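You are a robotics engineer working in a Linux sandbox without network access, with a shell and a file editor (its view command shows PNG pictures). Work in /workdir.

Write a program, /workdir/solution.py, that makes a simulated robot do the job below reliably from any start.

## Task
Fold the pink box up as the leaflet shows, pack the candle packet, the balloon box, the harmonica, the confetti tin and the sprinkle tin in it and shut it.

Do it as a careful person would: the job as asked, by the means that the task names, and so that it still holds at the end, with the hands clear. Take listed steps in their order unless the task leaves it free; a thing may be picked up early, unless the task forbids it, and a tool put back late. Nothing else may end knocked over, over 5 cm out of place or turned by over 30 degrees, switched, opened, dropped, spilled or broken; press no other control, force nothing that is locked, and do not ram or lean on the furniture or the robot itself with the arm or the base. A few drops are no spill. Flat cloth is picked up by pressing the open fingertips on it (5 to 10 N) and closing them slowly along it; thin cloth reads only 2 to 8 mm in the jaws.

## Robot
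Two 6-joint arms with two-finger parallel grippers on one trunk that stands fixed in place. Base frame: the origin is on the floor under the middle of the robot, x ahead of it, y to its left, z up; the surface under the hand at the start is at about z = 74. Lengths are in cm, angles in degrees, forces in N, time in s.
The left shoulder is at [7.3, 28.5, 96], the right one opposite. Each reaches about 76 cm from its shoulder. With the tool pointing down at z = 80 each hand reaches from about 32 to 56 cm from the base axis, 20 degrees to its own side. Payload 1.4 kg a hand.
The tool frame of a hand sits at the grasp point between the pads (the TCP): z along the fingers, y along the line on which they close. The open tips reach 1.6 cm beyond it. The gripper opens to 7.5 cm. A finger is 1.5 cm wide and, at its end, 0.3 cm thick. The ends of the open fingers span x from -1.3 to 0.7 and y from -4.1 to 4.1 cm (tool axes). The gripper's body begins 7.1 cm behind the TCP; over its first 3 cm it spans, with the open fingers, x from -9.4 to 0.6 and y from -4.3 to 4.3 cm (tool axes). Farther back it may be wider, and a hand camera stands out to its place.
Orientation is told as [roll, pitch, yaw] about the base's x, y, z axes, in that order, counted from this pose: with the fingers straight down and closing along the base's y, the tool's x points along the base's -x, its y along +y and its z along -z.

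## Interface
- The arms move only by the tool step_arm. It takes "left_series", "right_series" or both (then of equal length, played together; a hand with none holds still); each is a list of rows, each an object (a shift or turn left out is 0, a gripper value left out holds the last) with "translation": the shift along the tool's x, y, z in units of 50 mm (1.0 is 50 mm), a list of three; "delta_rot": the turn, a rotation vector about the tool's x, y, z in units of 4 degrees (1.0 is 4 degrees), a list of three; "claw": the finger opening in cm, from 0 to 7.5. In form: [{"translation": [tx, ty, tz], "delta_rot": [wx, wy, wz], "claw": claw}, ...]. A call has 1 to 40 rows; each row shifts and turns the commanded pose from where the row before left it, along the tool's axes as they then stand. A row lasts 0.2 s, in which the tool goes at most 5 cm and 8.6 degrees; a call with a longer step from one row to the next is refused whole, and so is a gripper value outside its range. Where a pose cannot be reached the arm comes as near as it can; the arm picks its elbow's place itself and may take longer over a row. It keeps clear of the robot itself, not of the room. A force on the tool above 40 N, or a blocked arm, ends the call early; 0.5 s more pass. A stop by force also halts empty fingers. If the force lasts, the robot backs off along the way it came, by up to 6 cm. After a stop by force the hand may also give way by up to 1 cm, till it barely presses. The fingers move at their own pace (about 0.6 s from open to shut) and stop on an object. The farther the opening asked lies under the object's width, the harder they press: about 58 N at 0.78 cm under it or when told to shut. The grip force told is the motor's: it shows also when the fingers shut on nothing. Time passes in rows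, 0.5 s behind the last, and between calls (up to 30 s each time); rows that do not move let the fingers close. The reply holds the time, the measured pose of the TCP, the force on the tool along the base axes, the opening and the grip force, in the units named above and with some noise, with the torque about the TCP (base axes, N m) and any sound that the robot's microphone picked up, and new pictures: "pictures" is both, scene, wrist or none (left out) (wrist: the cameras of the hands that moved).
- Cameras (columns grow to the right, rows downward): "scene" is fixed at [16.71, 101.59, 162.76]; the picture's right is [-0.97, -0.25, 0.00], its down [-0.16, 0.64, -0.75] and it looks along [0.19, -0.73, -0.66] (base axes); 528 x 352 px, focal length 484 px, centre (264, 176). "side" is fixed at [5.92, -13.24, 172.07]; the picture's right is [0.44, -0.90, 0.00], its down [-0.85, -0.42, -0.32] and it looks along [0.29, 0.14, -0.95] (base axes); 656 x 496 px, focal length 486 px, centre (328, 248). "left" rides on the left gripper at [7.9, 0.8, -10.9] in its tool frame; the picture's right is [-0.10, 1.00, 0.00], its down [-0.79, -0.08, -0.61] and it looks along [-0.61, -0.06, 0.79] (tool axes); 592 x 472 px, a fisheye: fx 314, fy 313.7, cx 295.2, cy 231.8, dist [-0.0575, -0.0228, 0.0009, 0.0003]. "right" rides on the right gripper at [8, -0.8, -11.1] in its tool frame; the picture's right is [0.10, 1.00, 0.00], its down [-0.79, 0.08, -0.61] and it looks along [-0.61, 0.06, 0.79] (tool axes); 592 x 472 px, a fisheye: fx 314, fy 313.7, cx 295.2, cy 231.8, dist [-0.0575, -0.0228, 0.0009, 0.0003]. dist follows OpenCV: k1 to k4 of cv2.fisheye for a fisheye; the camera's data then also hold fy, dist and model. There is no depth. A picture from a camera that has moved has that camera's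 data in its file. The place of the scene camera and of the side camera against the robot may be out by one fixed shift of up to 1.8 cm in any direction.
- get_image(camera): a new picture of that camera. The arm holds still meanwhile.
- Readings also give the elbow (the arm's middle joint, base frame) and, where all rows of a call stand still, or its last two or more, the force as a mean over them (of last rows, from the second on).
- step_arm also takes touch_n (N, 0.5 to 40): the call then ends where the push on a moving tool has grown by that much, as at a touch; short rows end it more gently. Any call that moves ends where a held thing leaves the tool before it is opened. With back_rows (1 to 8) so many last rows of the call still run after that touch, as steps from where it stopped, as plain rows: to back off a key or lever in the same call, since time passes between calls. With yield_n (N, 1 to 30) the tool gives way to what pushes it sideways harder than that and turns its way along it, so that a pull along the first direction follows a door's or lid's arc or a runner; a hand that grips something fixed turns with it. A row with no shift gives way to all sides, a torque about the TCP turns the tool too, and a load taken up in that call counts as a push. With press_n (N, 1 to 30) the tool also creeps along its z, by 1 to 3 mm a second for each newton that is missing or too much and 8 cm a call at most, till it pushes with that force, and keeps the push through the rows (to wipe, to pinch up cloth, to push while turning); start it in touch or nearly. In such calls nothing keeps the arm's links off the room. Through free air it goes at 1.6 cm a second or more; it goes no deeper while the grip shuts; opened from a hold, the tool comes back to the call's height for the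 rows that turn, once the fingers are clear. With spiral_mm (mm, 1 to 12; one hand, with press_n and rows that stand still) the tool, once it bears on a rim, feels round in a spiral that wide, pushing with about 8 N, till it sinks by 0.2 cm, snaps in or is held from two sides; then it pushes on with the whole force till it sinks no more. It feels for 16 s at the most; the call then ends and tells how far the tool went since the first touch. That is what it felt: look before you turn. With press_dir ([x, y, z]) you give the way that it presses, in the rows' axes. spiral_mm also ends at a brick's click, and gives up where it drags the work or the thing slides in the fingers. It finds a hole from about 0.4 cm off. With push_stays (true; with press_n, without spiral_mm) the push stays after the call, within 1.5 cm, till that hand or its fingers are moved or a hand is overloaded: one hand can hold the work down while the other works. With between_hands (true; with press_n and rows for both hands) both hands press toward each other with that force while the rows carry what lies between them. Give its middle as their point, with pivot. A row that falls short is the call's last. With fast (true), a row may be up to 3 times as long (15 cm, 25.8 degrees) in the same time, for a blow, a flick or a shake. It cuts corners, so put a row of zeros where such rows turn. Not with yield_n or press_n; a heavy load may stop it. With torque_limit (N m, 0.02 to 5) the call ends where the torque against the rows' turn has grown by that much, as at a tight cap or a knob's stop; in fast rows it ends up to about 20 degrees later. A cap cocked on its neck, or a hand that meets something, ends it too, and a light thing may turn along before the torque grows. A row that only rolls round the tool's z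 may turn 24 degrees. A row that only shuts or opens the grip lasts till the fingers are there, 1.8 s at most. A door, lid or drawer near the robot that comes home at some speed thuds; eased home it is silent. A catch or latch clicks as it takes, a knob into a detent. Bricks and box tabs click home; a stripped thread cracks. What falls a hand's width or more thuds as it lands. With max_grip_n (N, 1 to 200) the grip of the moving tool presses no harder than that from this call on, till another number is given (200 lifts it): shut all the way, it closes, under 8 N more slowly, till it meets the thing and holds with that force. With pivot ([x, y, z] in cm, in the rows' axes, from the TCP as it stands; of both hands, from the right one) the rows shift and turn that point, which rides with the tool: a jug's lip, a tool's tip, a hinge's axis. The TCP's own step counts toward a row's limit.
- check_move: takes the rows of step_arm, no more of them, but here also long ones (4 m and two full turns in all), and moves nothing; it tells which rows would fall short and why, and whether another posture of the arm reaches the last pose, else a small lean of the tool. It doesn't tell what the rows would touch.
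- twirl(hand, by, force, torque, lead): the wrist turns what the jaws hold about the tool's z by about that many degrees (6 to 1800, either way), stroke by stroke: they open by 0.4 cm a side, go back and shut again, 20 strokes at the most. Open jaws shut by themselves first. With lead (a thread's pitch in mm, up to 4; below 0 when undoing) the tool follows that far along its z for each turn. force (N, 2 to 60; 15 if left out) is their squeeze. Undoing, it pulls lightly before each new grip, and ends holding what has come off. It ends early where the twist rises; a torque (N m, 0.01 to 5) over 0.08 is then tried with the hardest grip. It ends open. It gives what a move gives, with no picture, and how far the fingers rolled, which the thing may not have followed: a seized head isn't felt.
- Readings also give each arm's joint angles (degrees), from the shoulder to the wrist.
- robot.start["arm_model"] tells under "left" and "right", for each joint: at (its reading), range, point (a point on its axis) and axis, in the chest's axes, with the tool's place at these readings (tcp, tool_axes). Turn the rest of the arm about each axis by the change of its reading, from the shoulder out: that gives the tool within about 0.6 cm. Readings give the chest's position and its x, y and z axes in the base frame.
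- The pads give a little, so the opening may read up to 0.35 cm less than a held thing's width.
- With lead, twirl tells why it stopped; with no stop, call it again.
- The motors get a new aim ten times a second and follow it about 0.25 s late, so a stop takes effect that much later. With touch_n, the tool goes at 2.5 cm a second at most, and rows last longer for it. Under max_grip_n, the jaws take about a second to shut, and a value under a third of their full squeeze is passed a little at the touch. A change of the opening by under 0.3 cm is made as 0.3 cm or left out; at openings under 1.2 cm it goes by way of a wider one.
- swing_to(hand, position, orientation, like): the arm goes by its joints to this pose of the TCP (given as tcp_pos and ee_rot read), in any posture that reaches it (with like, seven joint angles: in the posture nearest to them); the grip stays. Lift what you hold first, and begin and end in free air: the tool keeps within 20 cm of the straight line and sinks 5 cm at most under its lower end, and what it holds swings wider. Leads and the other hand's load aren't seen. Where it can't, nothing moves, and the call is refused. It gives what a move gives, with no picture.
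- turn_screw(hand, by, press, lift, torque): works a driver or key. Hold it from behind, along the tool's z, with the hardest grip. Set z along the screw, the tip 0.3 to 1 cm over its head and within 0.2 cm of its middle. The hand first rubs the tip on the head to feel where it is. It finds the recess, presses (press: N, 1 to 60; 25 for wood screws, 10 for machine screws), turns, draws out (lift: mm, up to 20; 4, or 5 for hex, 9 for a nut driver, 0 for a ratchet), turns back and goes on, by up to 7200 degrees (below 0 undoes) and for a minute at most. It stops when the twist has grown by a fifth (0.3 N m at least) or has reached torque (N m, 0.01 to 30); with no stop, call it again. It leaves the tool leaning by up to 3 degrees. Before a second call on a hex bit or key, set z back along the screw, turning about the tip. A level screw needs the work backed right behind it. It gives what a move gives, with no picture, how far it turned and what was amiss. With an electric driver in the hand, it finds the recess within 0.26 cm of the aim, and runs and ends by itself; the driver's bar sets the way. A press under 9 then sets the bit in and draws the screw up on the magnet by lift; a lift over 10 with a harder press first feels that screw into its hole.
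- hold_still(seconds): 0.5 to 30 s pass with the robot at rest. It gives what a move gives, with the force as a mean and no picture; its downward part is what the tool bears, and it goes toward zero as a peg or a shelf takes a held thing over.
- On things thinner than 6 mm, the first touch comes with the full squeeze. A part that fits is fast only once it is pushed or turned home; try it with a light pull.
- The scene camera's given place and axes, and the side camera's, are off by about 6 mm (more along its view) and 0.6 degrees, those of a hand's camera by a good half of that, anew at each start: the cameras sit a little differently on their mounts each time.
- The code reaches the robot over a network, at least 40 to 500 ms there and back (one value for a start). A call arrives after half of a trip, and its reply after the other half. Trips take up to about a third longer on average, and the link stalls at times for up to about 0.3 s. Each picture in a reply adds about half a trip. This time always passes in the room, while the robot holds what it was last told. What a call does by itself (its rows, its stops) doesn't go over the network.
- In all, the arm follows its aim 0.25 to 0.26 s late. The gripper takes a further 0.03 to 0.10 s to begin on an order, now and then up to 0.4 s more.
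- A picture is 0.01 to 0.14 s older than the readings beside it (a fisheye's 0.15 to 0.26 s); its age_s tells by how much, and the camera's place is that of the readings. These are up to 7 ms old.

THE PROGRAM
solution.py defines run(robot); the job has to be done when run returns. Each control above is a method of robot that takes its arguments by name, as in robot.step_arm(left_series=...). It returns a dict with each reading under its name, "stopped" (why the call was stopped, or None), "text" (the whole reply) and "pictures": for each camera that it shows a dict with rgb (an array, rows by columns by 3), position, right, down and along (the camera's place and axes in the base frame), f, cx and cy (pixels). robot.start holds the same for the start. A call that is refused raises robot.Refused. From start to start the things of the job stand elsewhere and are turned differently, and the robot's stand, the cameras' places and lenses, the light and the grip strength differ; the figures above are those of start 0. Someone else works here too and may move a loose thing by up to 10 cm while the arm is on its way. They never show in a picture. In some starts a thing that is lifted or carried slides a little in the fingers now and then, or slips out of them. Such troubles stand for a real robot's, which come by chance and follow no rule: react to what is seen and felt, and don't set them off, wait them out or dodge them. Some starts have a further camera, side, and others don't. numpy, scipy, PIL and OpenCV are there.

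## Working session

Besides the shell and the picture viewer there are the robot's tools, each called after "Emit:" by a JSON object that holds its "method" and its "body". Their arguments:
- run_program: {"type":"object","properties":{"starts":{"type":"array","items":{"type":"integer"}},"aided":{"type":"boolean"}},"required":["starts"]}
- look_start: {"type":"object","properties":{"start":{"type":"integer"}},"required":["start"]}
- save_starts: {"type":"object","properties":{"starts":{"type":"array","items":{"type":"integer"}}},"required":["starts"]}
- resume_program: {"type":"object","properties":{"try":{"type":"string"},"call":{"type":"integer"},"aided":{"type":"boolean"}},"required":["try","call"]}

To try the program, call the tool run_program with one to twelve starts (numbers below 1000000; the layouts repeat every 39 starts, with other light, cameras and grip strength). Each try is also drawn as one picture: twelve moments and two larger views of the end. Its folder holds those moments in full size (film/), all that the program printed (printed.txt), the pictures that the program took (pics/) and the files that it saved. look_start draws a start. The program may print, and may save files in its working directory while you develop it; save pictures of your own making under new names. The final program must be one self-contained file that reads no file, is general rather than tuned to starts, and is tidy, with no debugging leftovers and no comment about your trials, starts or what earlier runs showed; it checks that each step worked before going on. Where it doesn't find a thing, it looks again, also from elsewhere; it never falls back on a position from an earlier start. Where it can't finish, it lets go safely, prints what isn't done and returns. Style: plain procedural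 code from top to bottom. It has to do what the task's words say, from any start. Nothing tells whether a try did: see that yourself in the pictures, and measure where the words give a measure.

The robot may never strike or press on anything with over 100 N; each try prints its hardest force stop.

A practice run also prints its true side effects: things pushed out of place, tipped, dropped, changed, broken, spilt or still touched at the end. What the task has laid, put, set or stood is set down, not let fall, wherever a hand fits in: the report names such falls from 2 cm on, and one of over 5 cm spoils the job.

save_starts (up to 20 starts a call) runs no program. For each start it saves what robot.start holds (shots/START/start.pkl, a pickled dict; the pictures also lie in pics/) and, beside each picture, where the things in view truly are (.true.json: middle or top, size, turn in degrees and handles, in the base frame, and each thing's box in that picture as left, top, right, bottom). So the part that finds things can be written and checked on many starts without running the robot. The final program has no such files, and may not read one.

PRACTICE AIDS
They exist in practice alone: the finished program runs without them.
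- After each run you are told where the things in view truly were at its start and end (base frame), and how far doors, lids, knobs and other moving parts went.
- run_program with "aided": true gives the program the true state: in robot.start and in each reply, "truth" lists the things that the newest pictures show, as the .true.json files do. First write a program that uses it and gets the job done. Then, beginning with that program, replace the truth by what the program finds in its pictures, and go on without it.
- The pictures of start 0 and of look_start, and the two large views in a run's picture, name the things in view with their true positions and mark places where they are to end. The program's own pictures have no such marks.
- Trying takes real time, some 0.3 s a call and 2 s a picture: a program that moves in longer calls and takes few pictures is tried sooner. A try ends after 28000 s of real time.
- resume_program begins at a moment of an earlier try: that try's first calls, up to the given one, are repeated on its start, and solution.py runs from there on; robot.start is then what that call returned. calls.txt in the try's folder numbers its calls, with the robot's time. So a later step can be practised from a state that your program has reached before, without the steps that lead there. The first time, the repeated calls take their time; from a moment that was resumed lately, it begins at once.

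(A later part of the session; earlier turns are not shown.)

```bash
cd /workdir && ls && wc -l dev/*.py tools/*.py && cat solution.py
```

```text
dev
pics
runs
shots
solution.py
start0
tmp
tools
  120 dev/box.py
  221 dev/core.py
  153 dev/fold.py
   36 dev/kin.py
   19 dev/rec.py
   20 dev/vis0.py
   28 tools/avg.py
   31 tools/coll.py
   27 tools/coll2.py
   16 tools/coll3.py
   23 tools/common.py
   28 tools/dry.py
    9 tools/forces.py
   21 tools/geo.py
   30 tools/kin_check.py
   11 tools/lag.py
   11 tools/maps.py
   13 tools/mont.py
   18 tools/reach_front.py
   18 tools/stiff.py
   14 tools/summ.py
    9 tools/t1.py
   12 tools/t2.py
   57 tools/t3.py
   11 tools/t4.py
   12 tools/t5.py
   20 tools/t6.py
   37 tools/t7.py
 1025 total
import sys; sys.path.insert(0,'/workdir/dev')
from fold import *; from rec import Rec
import core
np.set_printoptions(precision=2,suppress=True,linewidth=160,legacy='1.25')
def run(robot):
    robot=Rec(robot);restore(robot,'048_start35/hood')
    overfold('hood',(80,105,125),r=1.2,deep=97);save('creased')
```

```bash
cd /workdir && cat dev/core.py
```

```text
import numpy as np,cv2,pickle
from box import *
HANDS=('left','right')
TABLE=74.
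PLAY=np.array([.25,.75,.45,.38,.4,.4])
def friction(q): return np.array([.25,.42+.45*max(0,np.sin(np.radians(q[1]))),.45,.38,.4,.4])
BACKLASH=np.array([-.15,-.05,0,0,-.05,-.05])
TIPS=np.array([[.62,-3.9,1.55],[.62,3.9,1.55]])
S={}
robot=None
def begin(r):
    global robot
    robot=r;S['now']=r.start;S['shots']=[];S['ang']={}
    for h in HANDS:
        q=read_q(h);S[h]=dict(off=np.zeros(6),mount=MOUNT[h],cmd=T_of(h,q),aim=T_of(h,q),lead=np.zeros(6),claw=7.5,way=np.zeros(6),tips=[])
def T_of(h,q): p,R=fk(h,q);return frame(R,p)
def q_of(h,T): return ik(h,T[:3,3],T[:3,:3])
def read_q(h):
    q=ik(h,*pose(S['now'],h));j=joints(S['now'],h)
    return q if q is not None and np.abs(q-j).max()<.5 else j
def true_q(h): return read_q(h)+S[h]['off']+BACKLASH*S[h]['way']
def where(h): return T_of(h,true_q(h))
def gap(A,B): return np.linalg.norm(A[:3,3]-B[:3,3]),np.degrees(Ro.from_matrix(A[:3,:3].T@B[:3,:3]).magnitude())
def blend(A,B,s,about=(0,0,1.5)):
    R=A[:3,:3]@Ro.from_rotvec(s*Ro.from_matrix(A[:3,:3].T@B[:3,:3]).as_rotvec()).as_matrix()
    return frame(R,(1-s)*put(A,about)+s*put(B,about)-R@about)
def spread(A,goals,step,spin=5.):
    out=[]
    for B in goals:
        d,a=gap(A,B);n=max(1,int(np.ceil(max(d/step,a/spin))))
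        out+=[blend(A,B,(i+1)/n) for i in range(n)];A=B
    return out
def sync(h):
    a=S[h];q=read_q(h);T=T_of(h,q)
    S['now']=robot.swing_to(hand=h,position=T[:3,3].tolist(),orientation=eul(T[:3,:3]).tolist(),like=np.insert(q,2,0).tolist())
    a['cmd']=T;a['lead']=np.zeros(6);a['aim']=T_of(h,q+a['off'])
def row(A,B):
    D=inv(A)@B
    return {'translation':(D[:3,3]/5).tolist(),'delta_rot':(np.degrees(Ro.from_matrix(D[:3,:3]).as_rotvec())/4).tolist()}
def play(paths,claws={},rest=1,**opts):
    """Plays one pose per row for each hand, leading each joint by its friction."""
    n=max(len(p) for p in paths.values())+rest;rows={}
    for h,path in paths.items():
        a=S[h];q0=q_of(h,a['aim']);rows[h]=[];cl=claws.get(h)
        for i in range(n):
            T=path[min(i,len(path)-1)] if path else a['aim'];q=q_of(h,T)
            if margin(q)<0: raise RuntimeError(f'{h} cannot reach {np.round(T[:3,3],1)} {q}')
            a['lead']=np.clip(a['lead']+6*(q-q0),-PLAY,PLAY);q0=q
            C=T_of(h,q-a['off']+a['lead']*(1-BACKLASH/PLAY));rows[h].append(row(a['cmd'],C));a['cmd']=C;a['aim']=T
            c=cl[i] if np.ndim(cl) and i<len(cl) else cl if cl is not None and not np.ndim(cl) and i==0 else None
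            if c is not None: rows[h][-1]['claw']=a['claw']=float(np.clip(c,0,7.5))
        a['way']=a['lead']/PLAY
    for i in range(0,n,40):
        k={h+'_series':r[i:i+40] for h,r in rows.items()}
        S['now']=robot.step_arm(**k,**opts)
        short=[v for k,v in S['now'].items() if 'out of reach' in k]
        if S['now']['stopped'] or short: raise RuntimeError(f"STOP {S['now']['stopped']} {short}")
    return True
def move(h,*goals,step=3.,claw=None,rest=1,**opts):
    path=spread(S[h]['aim'],goals,step)
    if step>1 and len(path)>1: path[-1:]=[blend(path[-2],path[-1],s) for s in (.6,.9,1)]
    return play({h:path},{h:claw},rest,**opts)
def picture(c): return robot.get_image(camera=c)['pictures'][c]
def eye(h): return where(h)@S[h]['mount']
def shoot(h):
    pic=picture(h);B=S['box'];C,_,found,e=fit(pic,inv(B)@eye(h),{})
    rms=np.sqrt(np.mean(e**2)) if len(e) else 9
    if S[h]['claw']>7.4: S[h]['tips'].append(tip_pixels(pic,h))
    S[h]['lens']={k:v for k,v in pic.items() if k not in('rgb','pink')}
    if len(e)>70 and rms<1.1:
        P=np.concatenate([f[1] for f in found]);q=np.concatenate([f[2] for f in found]);n=np.concatenate([f[3] for f in found])
        S['shots'].append(dict(h=h,q=read_q(h)+BACKLASH*S[h]['way'],P=P[::2],px=q[::2],n=n[::2]))
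    return len(e),round(float(rms),2)
def calibrate():
    B0=S['box'];shots=S['shots'];N=len(shots)
    def parts(x): return {h:(x[12*i:12*i+6],MOUNT[h]@frame(turn(x[12*i+9:12*i+12]),x[12*i+6:12*i+9])) for i,h in enumerate(HANDS)},B0@frame(rz(x[26]),[x[24],x[25],0])
    def res(x):
        arms,B=parts(x);o=[x[:24]/np.tile([2,2,2,2,2,3,.3,.3,.3,.4,.4,.4],2),x[24:27]/10]
        for s in shots:
            off,M=arms[s['h']];C=inv(B)@T_of(s['h'],s['q']+off)@M
            o.append(((proj(S[s['h']]['lens'],C,s['P'])-s['px'])*s['n']).sum(1)/6)
        for h in HANDS:
            if S[h]['tips']: o.append((proj(S[h]['lens'],arms[h][1],TIPS)-np.median(S[h]['tips'],0)).ravel()/.7)
        return np.concatenate(o)
    r=least_squares(res,np.zeros(27));arms,S['box']=parts(r.x)
    for h in HANDS:
        a=S[h];q=q_of(h,a['aim'])-a['off'];a['off'],a['mount']=arms[h];a['aim']=T_of(h,q+a['off'])
    return r
def tool(az,lean=0,tilt=0,spin=0): return rz(az)@ry(-lean)@rx(tilt)@rz(spin)@DOWN
def bearing(h,p): return np.degrees(np.arctan2(p[1]+30*SG[h],p[0]-6))
def at(R,p,point=(0,0,1.55)): return frame(R,np.asarray(p,float)-R@np.asarray(point,float))
def park(h): move(h,frame(tool(0),[30,-38*SG[h],96]),step=3.4)
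def survey():
    for h in HANDS: sync(h)
    park('right')
    for h in HANDS:
        for (x,y,z,lean,tilt,spin) in [(2,3,14,0,0,0),(0,0,8,10,25,55),(3,8,9,30,-25,-55),(0,-5,7,0,-25,50),(2,2,8,35,20,-20),(-3,3,8,5,10,-65)]:
            p=put(S['box'],[x,y,z])
            while margin(q_of(h,T:=frame(tool(bearing(h,p),lean,tilt,spin),p)))<8 and lean<70: lean+=5
            move(h,T,step=3.4,rest=2);print(h,lean,shoot(h))
        r=calibrate();park(h)
    print(np.round(r.x,2),np.round(S['box'][:3,3],2),np.degrees(np.arctan2(S['box'][1,0],S['box'][0,0])))
def save(name):
    S['now']={k:v for k,v in S['now'].items() if k!='pictures'}
    S['n']=robot.n;pickle.dump(S,open(name+'.ck','wb'));print('CK',name,robot.n,S['now'].get('time_s'))
def restore(r,path):
    global robot
    robot=r;S.update(pickle.load(open('/workdir/runs/'+path+'.ck','rb')))
    r.n=S.get('n',0)
    if 'left_tcp_pos' in r.start:
        assert abs(r.start['time_s']-S['now']['time_s'])<.3,(r.start['time_s'],S['now']['time_s']);S['now']=r.start
def truth(): return {t['name'].replace('pink box ',''):t for t in S['now'].get('truth',[])}
def angs():
    short=lambda n:''.join(w[0] for w in n.split()) if ' ' in n else n
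    return ' '.join(f"{short(n)}={t['now']:.0f}" for n,t in sorted(truth().items()) if 'now' in t and abs(t['now'])>.5)
def bpose():
    b=truth().get('pink box');return (b['centre'],b['yaw'],b['tilt']) if b else None
def rep(tag,h,pt=(0,0,1.6)):
    I=inv(S['box']);n=S['now']
    print(tag,'aim',put(I@S[h]['aim'],pt),'is',put(I@where(h),pt),'F',I[:3,:3]@n.get(h+'_mean force',n[h+'_contact_force']),n[h+'_grip_width'],angs(),bpose())
def bx(R,p,pt=(0,0,1.6)): return S['box']@at(R,p,pt)
def byaw(): return np.degrees(np.arctan2(S['box'][1,0],S['box'][0,0]))

def chainlinks(h,q):
    g=SG[h];A=rz(g*q[0]);p2=np.array([6.,-30.*g,96.])+A@[2,0,0];B=A@ry(q[1]);p3=p2+B@[0,0,26.4];C=B@ry(q[2]-90);p4=p3+C@[24.5,0,6.]
    D=C@ry(q[3]);F=D@rz(-g*(q[4]-90))@rx(g*q[5])
    return [frame(C,p3),frame(D,p4),frame(F@T0,p4+D@[7.4,0,0]+F@[16.63,0,-4.4])]
BALLS=[np.array([(x,0,5+x/24,4.) for x in np.linspace(2,24.5,7)]),np.array([(7.4,0,5,4.3),(3.5,0,3,3.8),(7.4,0,0,4.2)]),
 np.array([(-4.4,0,-13,3.5),(-4.4,0,-10,3.5),*[(x,y,-8.5,2.2) for x in(-7.5,-4.4,-1.3) for y in(-3,3)],(8,0,-11.5,2.5),(4,0,-12,1.5),(-2,0,-4.5,2.5),(-.7,0,-1.5,1.3)])]
RADII=np.concatenate([b[:,3] for b in BALLS])
def balls(h,q): return np.concatenate([put(T,b[:,:3]) for T,b in zip(chainlinks(h,q),BALLS)])
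def clearance(A,B): return float((np.linalg.norm(A[:,None]-B[None],axis=2)-RADII[:,None]-RADII[None]).min())
def other(h): return HANDS[h=='left']
def best_hold(h,spots,poses):
    O=[balls(other(h),q_of(other(h),T)) for T in poses];best=[]
    for p in spots:
        w=put(S['box'],[*p,.3])
        for lean in(0,15,30):
            for tilt in(-30,-15,0,15,30):
                for spin in(-80,-40,0,40,80):
                    T=at(tool(bearing(h,w),lean,tilt,spin),w);q=q_of(h,T)
                    if margin(q)<10: continue
                    b=balls(h,q)
                    if (b[:-2,2]-RADII[:-2]).min()<TABLE+3 or (b[7:,0]-RADII[7:]).min()<18: continue
                    best.append((min(4,min(clearance(b,o) for o in O))-.02*(abs(lean)+abs(tilt))-.003*abs(spin),p,(lean,tilt,spin),T))
    best.sort(key=lambda t:-t[0]);print('hold',best[0][:3]);return best[0][3]
def shift(T,d): return frame(T[:3,:3],T[:3,3]+d)
def hold(h,T,depth=2.):
    move(h,shift(T,[0,0,9]),shift(T,[0,0,1.5]),claw=0);move(h,shift(T,[0,0,-depth]),step=.7)
def above(h,T,dz):
    """T raised by dz, leaning outward as far as the reach needs."""
    az=bearing(h,T[:3,3]);tip=put(T,[0,0,1.6])+[0,0,dz]
    for lean in range(0,60,3):
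        U=at(rz(az)@ry(-lean)@rz(-az)@T[:3,:3],tip,(0,0,1.6));q=q_of(h,U)
        if q is not None and q[2]>35 and margin(q)>3: return U
    return shift(T,[0,0,dz])
def glide(h,T):
    """Rows that go to T in joint space."""
    a,b=q_of(h,S[h]['aim']),q_of(h,T);fine=[T_of(h,a+(b-a)*s) for s in np.linspace(0,1,21)]
    n=int(max(max(d/3.4,t/5.) for d,t in map(gap,fine,fine[1:]))*20)+1
    return [T_of(h,a+(b-a)*s/n) for s in [*range(1,n),n-.4,n-.1,n]]
def travel(h,T,claw=None,**k): return play({h:glide(h,T)},{h:claw},**k)
def hold(h,T,depth=2.):
    travel(h,above(h,T,9),claw=0);move(h,shift(T,[0,0,1.5]));move(h,shift(T,[0,0,-depth]),step=.7)

STIFF=np.radians([80,80,80,10,10,10.])
def sag(h,T,force,point=(0,0,1.5)):
    """Joint deflection that a force exerted at a point of the tool takes."""
    J=jac(h,q_of(h,T));return J.T@np.r_[force,np.cross(T[:3,:3]@point,force)]/100/STIFF
def go(h,T=None,push=(0,0,0),claw=None,step=3.,rows=1,point=(0,0,1.5),joint=False):
    """Queues rows that take a hand to T, where it exerts the force push (base axes)."""
    a=S[h];A=a['aim'];T=A if T is None else T;s0=a.get('sag',np.zeros(6));qa,qb=q_of(h,A),q_of(h,T)
    if margin(qb)<0: raise RuntimeError(f'{h} cannot reach {np.round(T[:3,3],1)} {qb}')
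    s1=sag(h,T,np.asarray(push,float),np.asarray(point,float))
    pose_at=(lambda s:T_of(h,qa+(qb-qa)*s)) if joint else (lambda s:blend(A,T,s))
    fine=[pose_at(s) for s in np.linspace(0,1,9)]
    n=max(rows,int(np.ceil(8*max(max(d/step,t/5.5) for d,t in map(gap,fine,fine[1:])))),int(np.ceil(np.abs(s1-s0).max()/2.5)))
    steps=[i/n for i in range(1,n+1)] if step<2 or n<3 else [*[i/n for i in range(1,n)],1-.4/n,1-.1/n,1]
    c0=a['claw'];q0=qa+s0
    for s in steps:
        q=q_of(h,pose_at(s))
        if margin(q)<0: raise RuntimeError(f'{h} cannot pass {np.round(pose_at(s)[:3,3],1)} {q}')
        q=q+s0+(s1-s0)*s;a['lead']=np.clip(a['lead']+6*(q-q0),-PLAY,PLAY);q0=q
        C=T_of(h,q-a['off']+a['lead']/PLAY*(friction(q)-BACKLASH));d,t=gap(a['cmd'],C);k=int(max(d/4.9,t/8.4))+1;B=a['cmd']
        for i in range(k):
            X=blend(B,C,(i+1)/k,(0,0,0));a.setdefault('rows',[]).append(row(a['cmd'],X));a['cmd']=X
        if claw is not None: a['rows'][-1]['claw']=a['claw']=float(np.clip(claw if step>=2 else c0+(claw-c0)*s,0,7.5))
    a['aim'],a['sag'],a['way']=T,s1,a['lead']/PLAY
def wait(h,n=1): S[h].setdefault('rows',[]).extend({'translation':[0,0,0]} for _ in range(n))
def send(rest=1,**opts):
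    rows={h:S[h].pop('rows') for h in HANDS if S[h].get('rows')};n=max(map(len,rows.values()))+rest
    for i in range(0,n,40):
        S['now']=robot.step_arm(**{h+'_series':(r+[{'translation':[0,0,0]}]*n)[i:min(n,i+40)] for h,r in rows.items()},**(opts if i+40>=n else {k:v for k,v in opts.items() if k!='pictures'}))
        short=[v for k,v in S['now'].items() if 'out of reach' in k]
        if S['now']['stopped'] or short:
            print('STOP',str(S['now']['stopped'])[:75],str(short)[:150])
            for h in rows: S[h].update(cmd=T_of(h,read_q(h)),aim=where(h),sag=np.zeros(6),lead=np.zeros(6))
            return False
    return True
def bdir(v): return S['box'][:3,:3]@np.asarray(v,float)
def say(tag,h=None,pt=(0,0,1.6)):
    I=inv(S['box']);n=S['now'];b=bpose()
    print(tag,*([] if h is None else [put(I@where(h),pt),'F',(I[:3,:3]@n[h+'_contact_force']).round(0),n[h+'_grip_width'],n[h+'_grasp_force']]),angs(),*([] if not b else [put(I,b[0])[:2].round(1),round(b[1]-byaw())]))
def track():
    """Development: follows the box by the true state."""
    b=bpose()
    if b is None or (globals().get('DRY') and S.get('tracked')): return
    S['tracked']=globals().get('DRY')
    T=frame(rz(b[1]),[*b[0][:2],TABLE])
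    if 'gauge' not in S: S['gauge']=S['box']@inv(T)
    S['box']=S['gauge']@T
def tang(n): return truth().get(n,{}).get('now',0)

def settle(h,tol=.15,tries=3):
    """Corrects each joint by its reading until the fingertips are where they were sent."""
    a=S[h]
    for _ in range(tries):
        if np.linalg.norm(put(where(h),[0,0,1.5])-put(a['aim'],[0,0,1.5]))<tol: return
        q=read_q(h);e=q_of(h,a['aim'])-true_q(h);c=q_of(h,a['cmd']);big=np.abs(e)>np.array([.08,.12,.12,.25,.25,.3]);way=np.where(big,np.sign(e),a['way'])
        c=np.where(big,np.where((c-q)*e>0,c+e,q+e+way*friction(q)),c);C=T_of(h,c)
        a['rows']=[row(a['cmd'],C)];a.update(cmd=C,way=way,lead=way*PLAY);send()
```

```bash
cd /workdir && cat dev/fold.py
```

```text
from core import *
import core
NAME={'sideL':'left side','sideR':'right side','fearL':'left front ear','fearR':'right front ear','bearL':'left back ear','bearR':'right back ear',
 'front':'front wall','top':'wall top','inner':'inner wall','back':'back wall','lid':'lid','flap':'lid flap','wingL':'left lid wing','wingR':'right lid wing'}
def follow():
    t=truth();track()
    for n,m in NAME.items():
        if m in t: S['ang'][n]=t[m]['now']
    v=polar(.67,ang('top'))+polar(3.71,ang('top')+ang('inner'));S['ang']['hood']=np.degrees(np.arctan2(v[2],v[1]))
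def ang(n): return S['ang'].get(n,0.)
def state(tag,*names,h='left'):
    t=truth();n=S['now'];b=bpose();names=[k for m in names for k in (('front','top','inner') if m=='hood' else (m,))]
    print(f"[{tag}",*[f"{k}={t[NAME[k]]['now']:.0f}" if NAME[k] in t else k+'?' for k in names],f"w{n[h+'_grip_width']:.1f} g{n[h+'_grasp_force']:.0f}",
      *([] if not b else ['b%.1f,%.1f,%.1f/%.0f/%.0f'%(*put(inv(S['box']),b[0]),b[1]-byaw(),b[2])]),end='] ')
def crease(n):
    """Frame of a crease: x along it, y out along the unfolded panel, z toward the inside."""
    par,p,a,_=PANELS[n];a=np.array([*a,0.])
    return S['box']@fold(S['ang'])[par]@frame(np.c_[a,np.cross([0,0,1],a),[0,0,1]],[*p,THICK/2])
def polar(r,a,off=0): a=np.radians(a);return np.array([0,r*np.cos(a)+off*np.sin(a),r*np.sin(a)-off*np.cos(a)])
def tip(flip,y=0): return np.array([-.2,y*flip,1.6])
def jaws(K,e,p,flip,y=0,lean=0): return K@at(rx(e-90)@ry(lean)@rz(90-90*flip)@DOWN,p,tip(flip,y))
def ease(h,T):
    q=q_of(h,T)
    return -99 if q is None else min(margin(q),3*((balls(h,q)[7:,0]-RADII[7:]).min()-17))
def hop(h,T,claw=None,dz=6.):
    """Goes to T from above."""
    top=max(S[h]['aim'][2,3],T[2,3]+dz,TABLE+9)
    if top>S[h]['aim'][2,3]+.5: go(h,above(h,S[h]['aim'],top-S[h]['aim'][2,3]))
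    go(h,above(h,T,top-T[2,3]),claw=claw,joint=True);go(h,shift(T,[0,0,1]));go(h,T,step=.6)
def raise_side(n,h='left',N=28):
    K=crease(n);flip=max((1,-1),key=lambda f:min(ease(h,jaws(K,e,[0,-2,0],f)) for e in(88,120)))
    def P(e,w,d,z=.07,N=N,lat=0,claw=-1,**k):
        go(h,jaws(K,e,[0,-d,z],flip,-w/2),push=K[:3,:3]@[0,-lat,-N],point=tip(flip,-w/2),claw=w if claw==-1 else claw,**k)
    hop(h,jaws(K,87,[0,-.9,1],flip,-2.8),claw=5.6);send(pictures='wrist')
    for k in range(9):
        follow();K=crease(n);th=ang(n)
        if th<4:
            P(86.5,5.6,.9,1,N=0,step=1);P(86.5,5.6,.9,N=0,step=.5);P(86.5,5.6,.9,step=.5,rows=4);send()
            P(86.5,4.7,.6,step=2,claw=0);send(rest=5,max_grip_n=12 if th<3 else 16);state('sq',n)
            w=S['now'][h+'_grip_width'];e=106 if th<3 else 118;P(e,w,.6,step=.4,claw=None);send();state('top',n)
            P(e,5.6,.6,1.5,N=0,step=1);send(max_grip_n=200);state('open',n);print();continue
        o=3.9*np.sin(np.radians(th));P(88,7.5,3.1,1.5,N=0,step=2);P(88,7.5,3.1,N=0,step=.5);P(88,7.5,3.1,step=.5,rows=4)
        P(88,2.65+3.9*np.cos(np.radians(th)),3.1,step=.5,rows=2,lat=3)
        for a in th+np.array([.35,.7,1])*min(42,25+th):
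            v=polar(3.9,a)[1:]+[2.8,-.27];D=np.linalg.norm(v);w=np.sqrt(D*D-o*o)-.15;phi=np.degrees(np.arctan2(v[1],v[0])-np.arcsin(o/D))
            P(90+phi,w,3.1,step=.9,lat=4)
        send();state('top',n);last=th>25
        if last:
            for w in np.arange(w-.6,2.4,-.6): phi*=.7;P(90+phi,w,3.1,step=.9,lat=4)
            send();state('slid',n)
        P(90+phi,7.5,3.1,step=.9,rows=4);P(90,7.5,3.1,1.5,N=0,step=1);send();state('open',n);print()
        if last: follow();return
def pinch_side(n,x=0,h='left',flip=None):
    K=crease(n);flip=flip or max((1,-1),key=lambda f:min(ease(h,jaws(K,e,[x,0,0],f)) for e in(80,112)))
    hop(h,jaws(K,90,[x,2.3,.6],flip),claw=5.6);go(h,jaws(K,90,[x,.4,.6],flip),claw=1.6,step=.4);go(h,jaws(K,90,[x,0,.6],flip),claw=0);wait(h,2)
    return flip
def let_go(n,flip,x=0,h='left'):
    K=crease(n);go(h,jaws(K,90,[x,1.8,.8],flip),claw=5,step=1,rows=3);go(h,jaws(K,90,[x,1.8,5.5],flip))
def sweep_ear(n,h='left',N=25):
    sx,sy=(-1 if n[-1]=='L' else 1),(-1 if n[0]=='f' else 1)
    def pose(az,w,flip,z=0):
        out=np.array([sx*np.cos(np.radians(az)),sy*np.sin(np.radians(az)),0]);K=S['box']@frame(np.c_[np.cross(out,[0,0,1]),out,[0,0,1]],[sx*(9.65-2.2),sy*(6.33-2.),.2+z])
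        return jaws(K,94,[0,0,0],flip,-w/2)
    flip=max((1,-1),key=lambda f:min(ease(h,pose(az,4,f)) for az in(38,100)))
    hop(h,pose(38,7.5,flip),claw=7.5);go(h,push=[0,0,-N],point=tip(flip,-3.75),step=.5,rows=3);send(pictures='wrist');state('in',n,'side'+n[-1])
    for az,w in((48,6.),(65,5.),(85,3.5),(100,2.),(100,.8)):
        go(h,pose(az,w,flip),push=[0,0,-N],point=tip(flip,-w/2),claw=w,step=.5);send();state(az,n,'side'+n[-1])
    go(h,pose(100,6,flip),push=[0,0,-N],point=tip(flip,-3),claw=6,step=.9,rows=3);go(h,pose(100,6,flip,1),step=1);go(h,pose(100,6,flip,7));send(pictures='wrist');state('out',n,'side'+n[-1]);print(flip);follow()
def carry(n,x,y,yaw,at_x=0,h='left'):
    f=pinch_side(n,at_x,h);send();S['box']=S['gauge']@frame(rz(yaw),[x,y,74]);K=crease(n)
    go(h,jaws(K,90,[at_x,0,.6],f),push=[0,0,-1],step=1.5)
    let_go(n,f,at_x,h);send(pictures='wrist');state('rest',n);follow();print()
def about(K,a,T): return K@frame(rx(a))@inv(K)@T
def brake(n,side,betas,h='left'):
    K=crease(side);C=crease(n);x=np.clip(put(inv(K),C[:3,3])[0],-2.5,2.5);lean=-np.sign(x)*35
    def poses(f): T=jaws(K,90,[x,0,.9],f,lean=lean);return [T,*[about(C,-b,T) for b in betas]]
    f=max((1,-1),key=lambda f:min(ease(h,T) for T in poses(f)));P=poses(f);print(f,[round(ease(h,T)) for T in P])
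    hop(h,jaws(K,90,[x,2.3,.9],f,lean=lean),claw=5.6);go(h,jaws(K,90,[x,.4,.9],f,lean=lean),claw=1.6,step=.4);go(h,P[0],claw=0);send(rest=3,pictures='wrist');state('pinch',side,n)
    for b,T in zip(betas,P[1:]):
        go(h,T,push=[0,0,-3],step=1.2);send();state(b,side,n,'top','inner')
    send_pics()
    for T in P[-2::-1]: go(h,T,step=1.5)
    go(h,jaws(K,90,[x,1.8,1],f,lean=lean),claw=5,step=1,rows=3);go(h,jaws(K,90,[x,1.8,7],f,lean=lean));send(pictures='wrist');state('rest',side,n,'top','inner');follow();print()
def send_pics(h='left'): wait(h);send(pictures='both')
ROLL=('front','top','inner','sideL','sideR','fearL','fearR')
def raise_front(h='left',x=0):
    K=crease('front');th=ang('front')+.5*ang('top')+.4*ang('inner');e=max(th+3,31);r=max(1.2,.95/np.sin(np.radians(th)))+.3
    J=lambda e,p,y=0:jaws(K,e,p+[x,0,0],-1,y,30)
    hop(h,J(e,polar(10,th,.9),1.5),claw=3);go(h,J(e,polar(r,th,.4),1.5),step=1);send(pictures='wrist');state('in',*ROLL)
    go(h,J(e,polar(r,th,.25),.8),claw=1.6,step=.4);go(h,J(e,polar(r,e)),claw=0);wait(h,2);send();state('shut',*ROLL);print()
    for a in(60,90,105,120):
        for b in np.linspace(e,a,4)[1:]: go(h,J(b,polar(r,b)),push=[0,0,-6],step=1.2)
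        e=a;send();state(a,*ROLL);print()
    for b in(105,90,75,60): go(h,J(b,polar(r,b)),step=1.2)
    go(h,claw=2);wait(h,2);go(h,J(60,polar(6,60)),step=1);send(pictures='wrist');state('rest',*ROLL);follow();print()
def strip(a,b,s): return polar(3.92,a)+polar(.67,(a+b)/2)+polar(s,b)
def pick(h,poses,leans=(0,15,30,-15,-30)):
    """The flip and lean at which a hand reaches all poses best."""
    def room(T):
        q=q_of(h,T)
        if q is None: return -99
        b=balls(h,q);return min(margin(q),q[2]-25,6*((b[7:,0]-RADII[7:]).min()-17),10*((b[:-2,2]-RADII[:-2]).min()-74.3))
    best=max((min(15,*[room(T) for T in poses(f,l)])-abs(l)/10,f,l) for f in(1,-1) for l in leans)
    if best[0]<3: print('!! room',h,best)
    return best[1:]
def anchor(x,y,N=15,h='left',e=130):
    K=S['box']@frame(rz(180),[x,y,THICK]);P=lambda f,l:[jaws(K,e,[0,0,.15],f,0,l)];f,l=pick(h,P)
    hop(h,P(f,l)[0],claw=0);go(h,push=[0,0,-N],step=.5,rows=3)
def lift_off(h,dz=8): go(h,step=1,rows=2);go(h,above(h,S[h]['aim'],dz))

WIDTH={'sideL':3.9,'sideR':3.9,'wingL':2.88,'wingR':2.88,'flap':3.0,'inner':3.71,'hood':4.38}
ALONG={'wingL':17.5,'wingR':-17.5}
def hinge(n): return crease('top' if n=='hood' else n)@frame(p=[ALONG.get(n,0),0,0])
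def ratchet(n,h='left',N=24,goal=24,d=3.):
    W=WIDTH[n];K=hinge(n);flip=max((1,-1),key=lambda f:min(ease(h,jaws(K,e,[0,-2,0],f)) for e in(88,115)))
    def P(e,w,d,z=.07,N=N,lat=0,claw=-1,**k):
        go(h,jaws(K,e,[0,-d,z],flip,-w/2),push=K[:3,:3]@[0,-lat,-N],point=tip(flip,-w/2),claw=w if claw==-1 else claw,**k)
    hop(h,jaws(K,87,[0,-.9,1],flip,-W/2-.85),claw=W+1.7);send(pictures='wrist')
    for k in range(7):
        follow();K=hinge(n);th=ang(n)
        if th>goal: return flip
        if th<4:
            P(86.5,W+1.7,.9,1,N=0,step=1);send();settle(h);P(86.5,W+1.7,.9,N=0,step=.5);P(86.5,W+1.7,.9,step=.5,rows=4);send()
            print(put(inv(K)@where(h),tip(flip,-W/2-.85)),end='')
            P(86.5,W+.8,.6,step=2,claw=0);send(rest=5,max_grip_n=12 if th<3 else 16);state('sq',n,h=h)
            w=S['now'][h+'_grip_width'];e=106 if th<3 and n!='hood' else 116;P(e,w,.6,step=.4,claw=None);send();state('top',n,h=h)
            P(e,W+1.7,.6,1.5,N=0,step=1);send(max_grip_n=200);state('open',n,h=h);print();continue
        o=W*np.sin(np.radians(th));w=min(7.5,W+d+.7);P(88,w,d,1.5,N=0,step=2);P(88,w,d,N=0,step=.5);P(88,w,d,step=.5,rows=4)
        P(88,d-.45+W*np.cos(np.radians(th)),d,step=.5,rows=2,lat=3)
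        for a in th+np.array([.35,.7,1])*min(42,28+th):
            v=polar(W,a)[1:]+[d-.3,-.27];D=np.linalg.norm(v);w=np.sqrt(D*D-o*o)-.15;phi=np.degrees(np.arctan2(v[1],v[0])-np.arcsin(o/D))
            P(90+phi,w,d,step=.9,lat=4)
        send();state('top',n,h=h)
        P(90+phi,7.5,d,step=.9,rows=4);P(90,7.5,d,1.5,N=0,step=1);send();state('open',n,h=h);print()


def overfold(n,steps,h='left',N=8,x=0,e=None,r=.8,deep=None):
    W=WIDTH[n];K=hinge(n);th=ang(n);e=e or min(90,th+28);root=np.array([x,0,0])+(polar(.67,35) if n=='hood' else 0);W-=.67*(n=='hood')
    flip,lean=pick(h,lambda f,l:[jaws(K,a,root+polar(r,a),f,0,l) for a in(e,90,max(steps))]);print(flip,lean)
    J=lambda e,p,y=0:jaws(K,e,p+root,flip,y,lean)
    w=W*np.sin(np.radians(e-th))+1.6
    hop(h,J(e,polar(W+1.5,e,-.7),-w/2),claw=w);go(h,J(e,polar(r+.3,e,-.7),-w/2),step=1.2);send();settle(h)
    go(h,J(e,polar(r+.2,e,-.3),-.8),claw=1.6,step=.4);go(h,J(e,polar(r,e)),claw=0);wait(h,2);send();state('shut',n,h=h)
    for a in steps:
        for b in np.linspace(e,a,3)[1:]: go(h,J(b,polar(r,b)),push=[0,0,-N],step=1.2)
        e=a;send();D=inv(K)@where(h);state(a,n,h=h);print(round(np.degrees(np.arctan2(-D[2,2],-D[1,2]))),put(D,tip(flip)),K[:3,:3].T@S['now'][h+'_contact_force'])
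    back=deep or max(70,.55*(e-10))
    for b in np.linspace(e,back,4)[1:]: go(h,J(b,polar(r,b)),step=1.5)
    go(h,claw=2.);wait(h,2)
    if deep:
        go(h,jaws(K,deep,[x,0,.15],flip,0,lean),push=[0,0,-8],step=.4);go(h,push=[0,0,-8],claw=0);wait(h,2);send();state('deep',n,h=h)
        go(h,J(80,polar(.5,80)),claw=3,step=.5)
    go(h,J(back,polar(W+2,back)),step=1.2);send(pictures='wrist');state('rest',n,h=h);print();follow()
```

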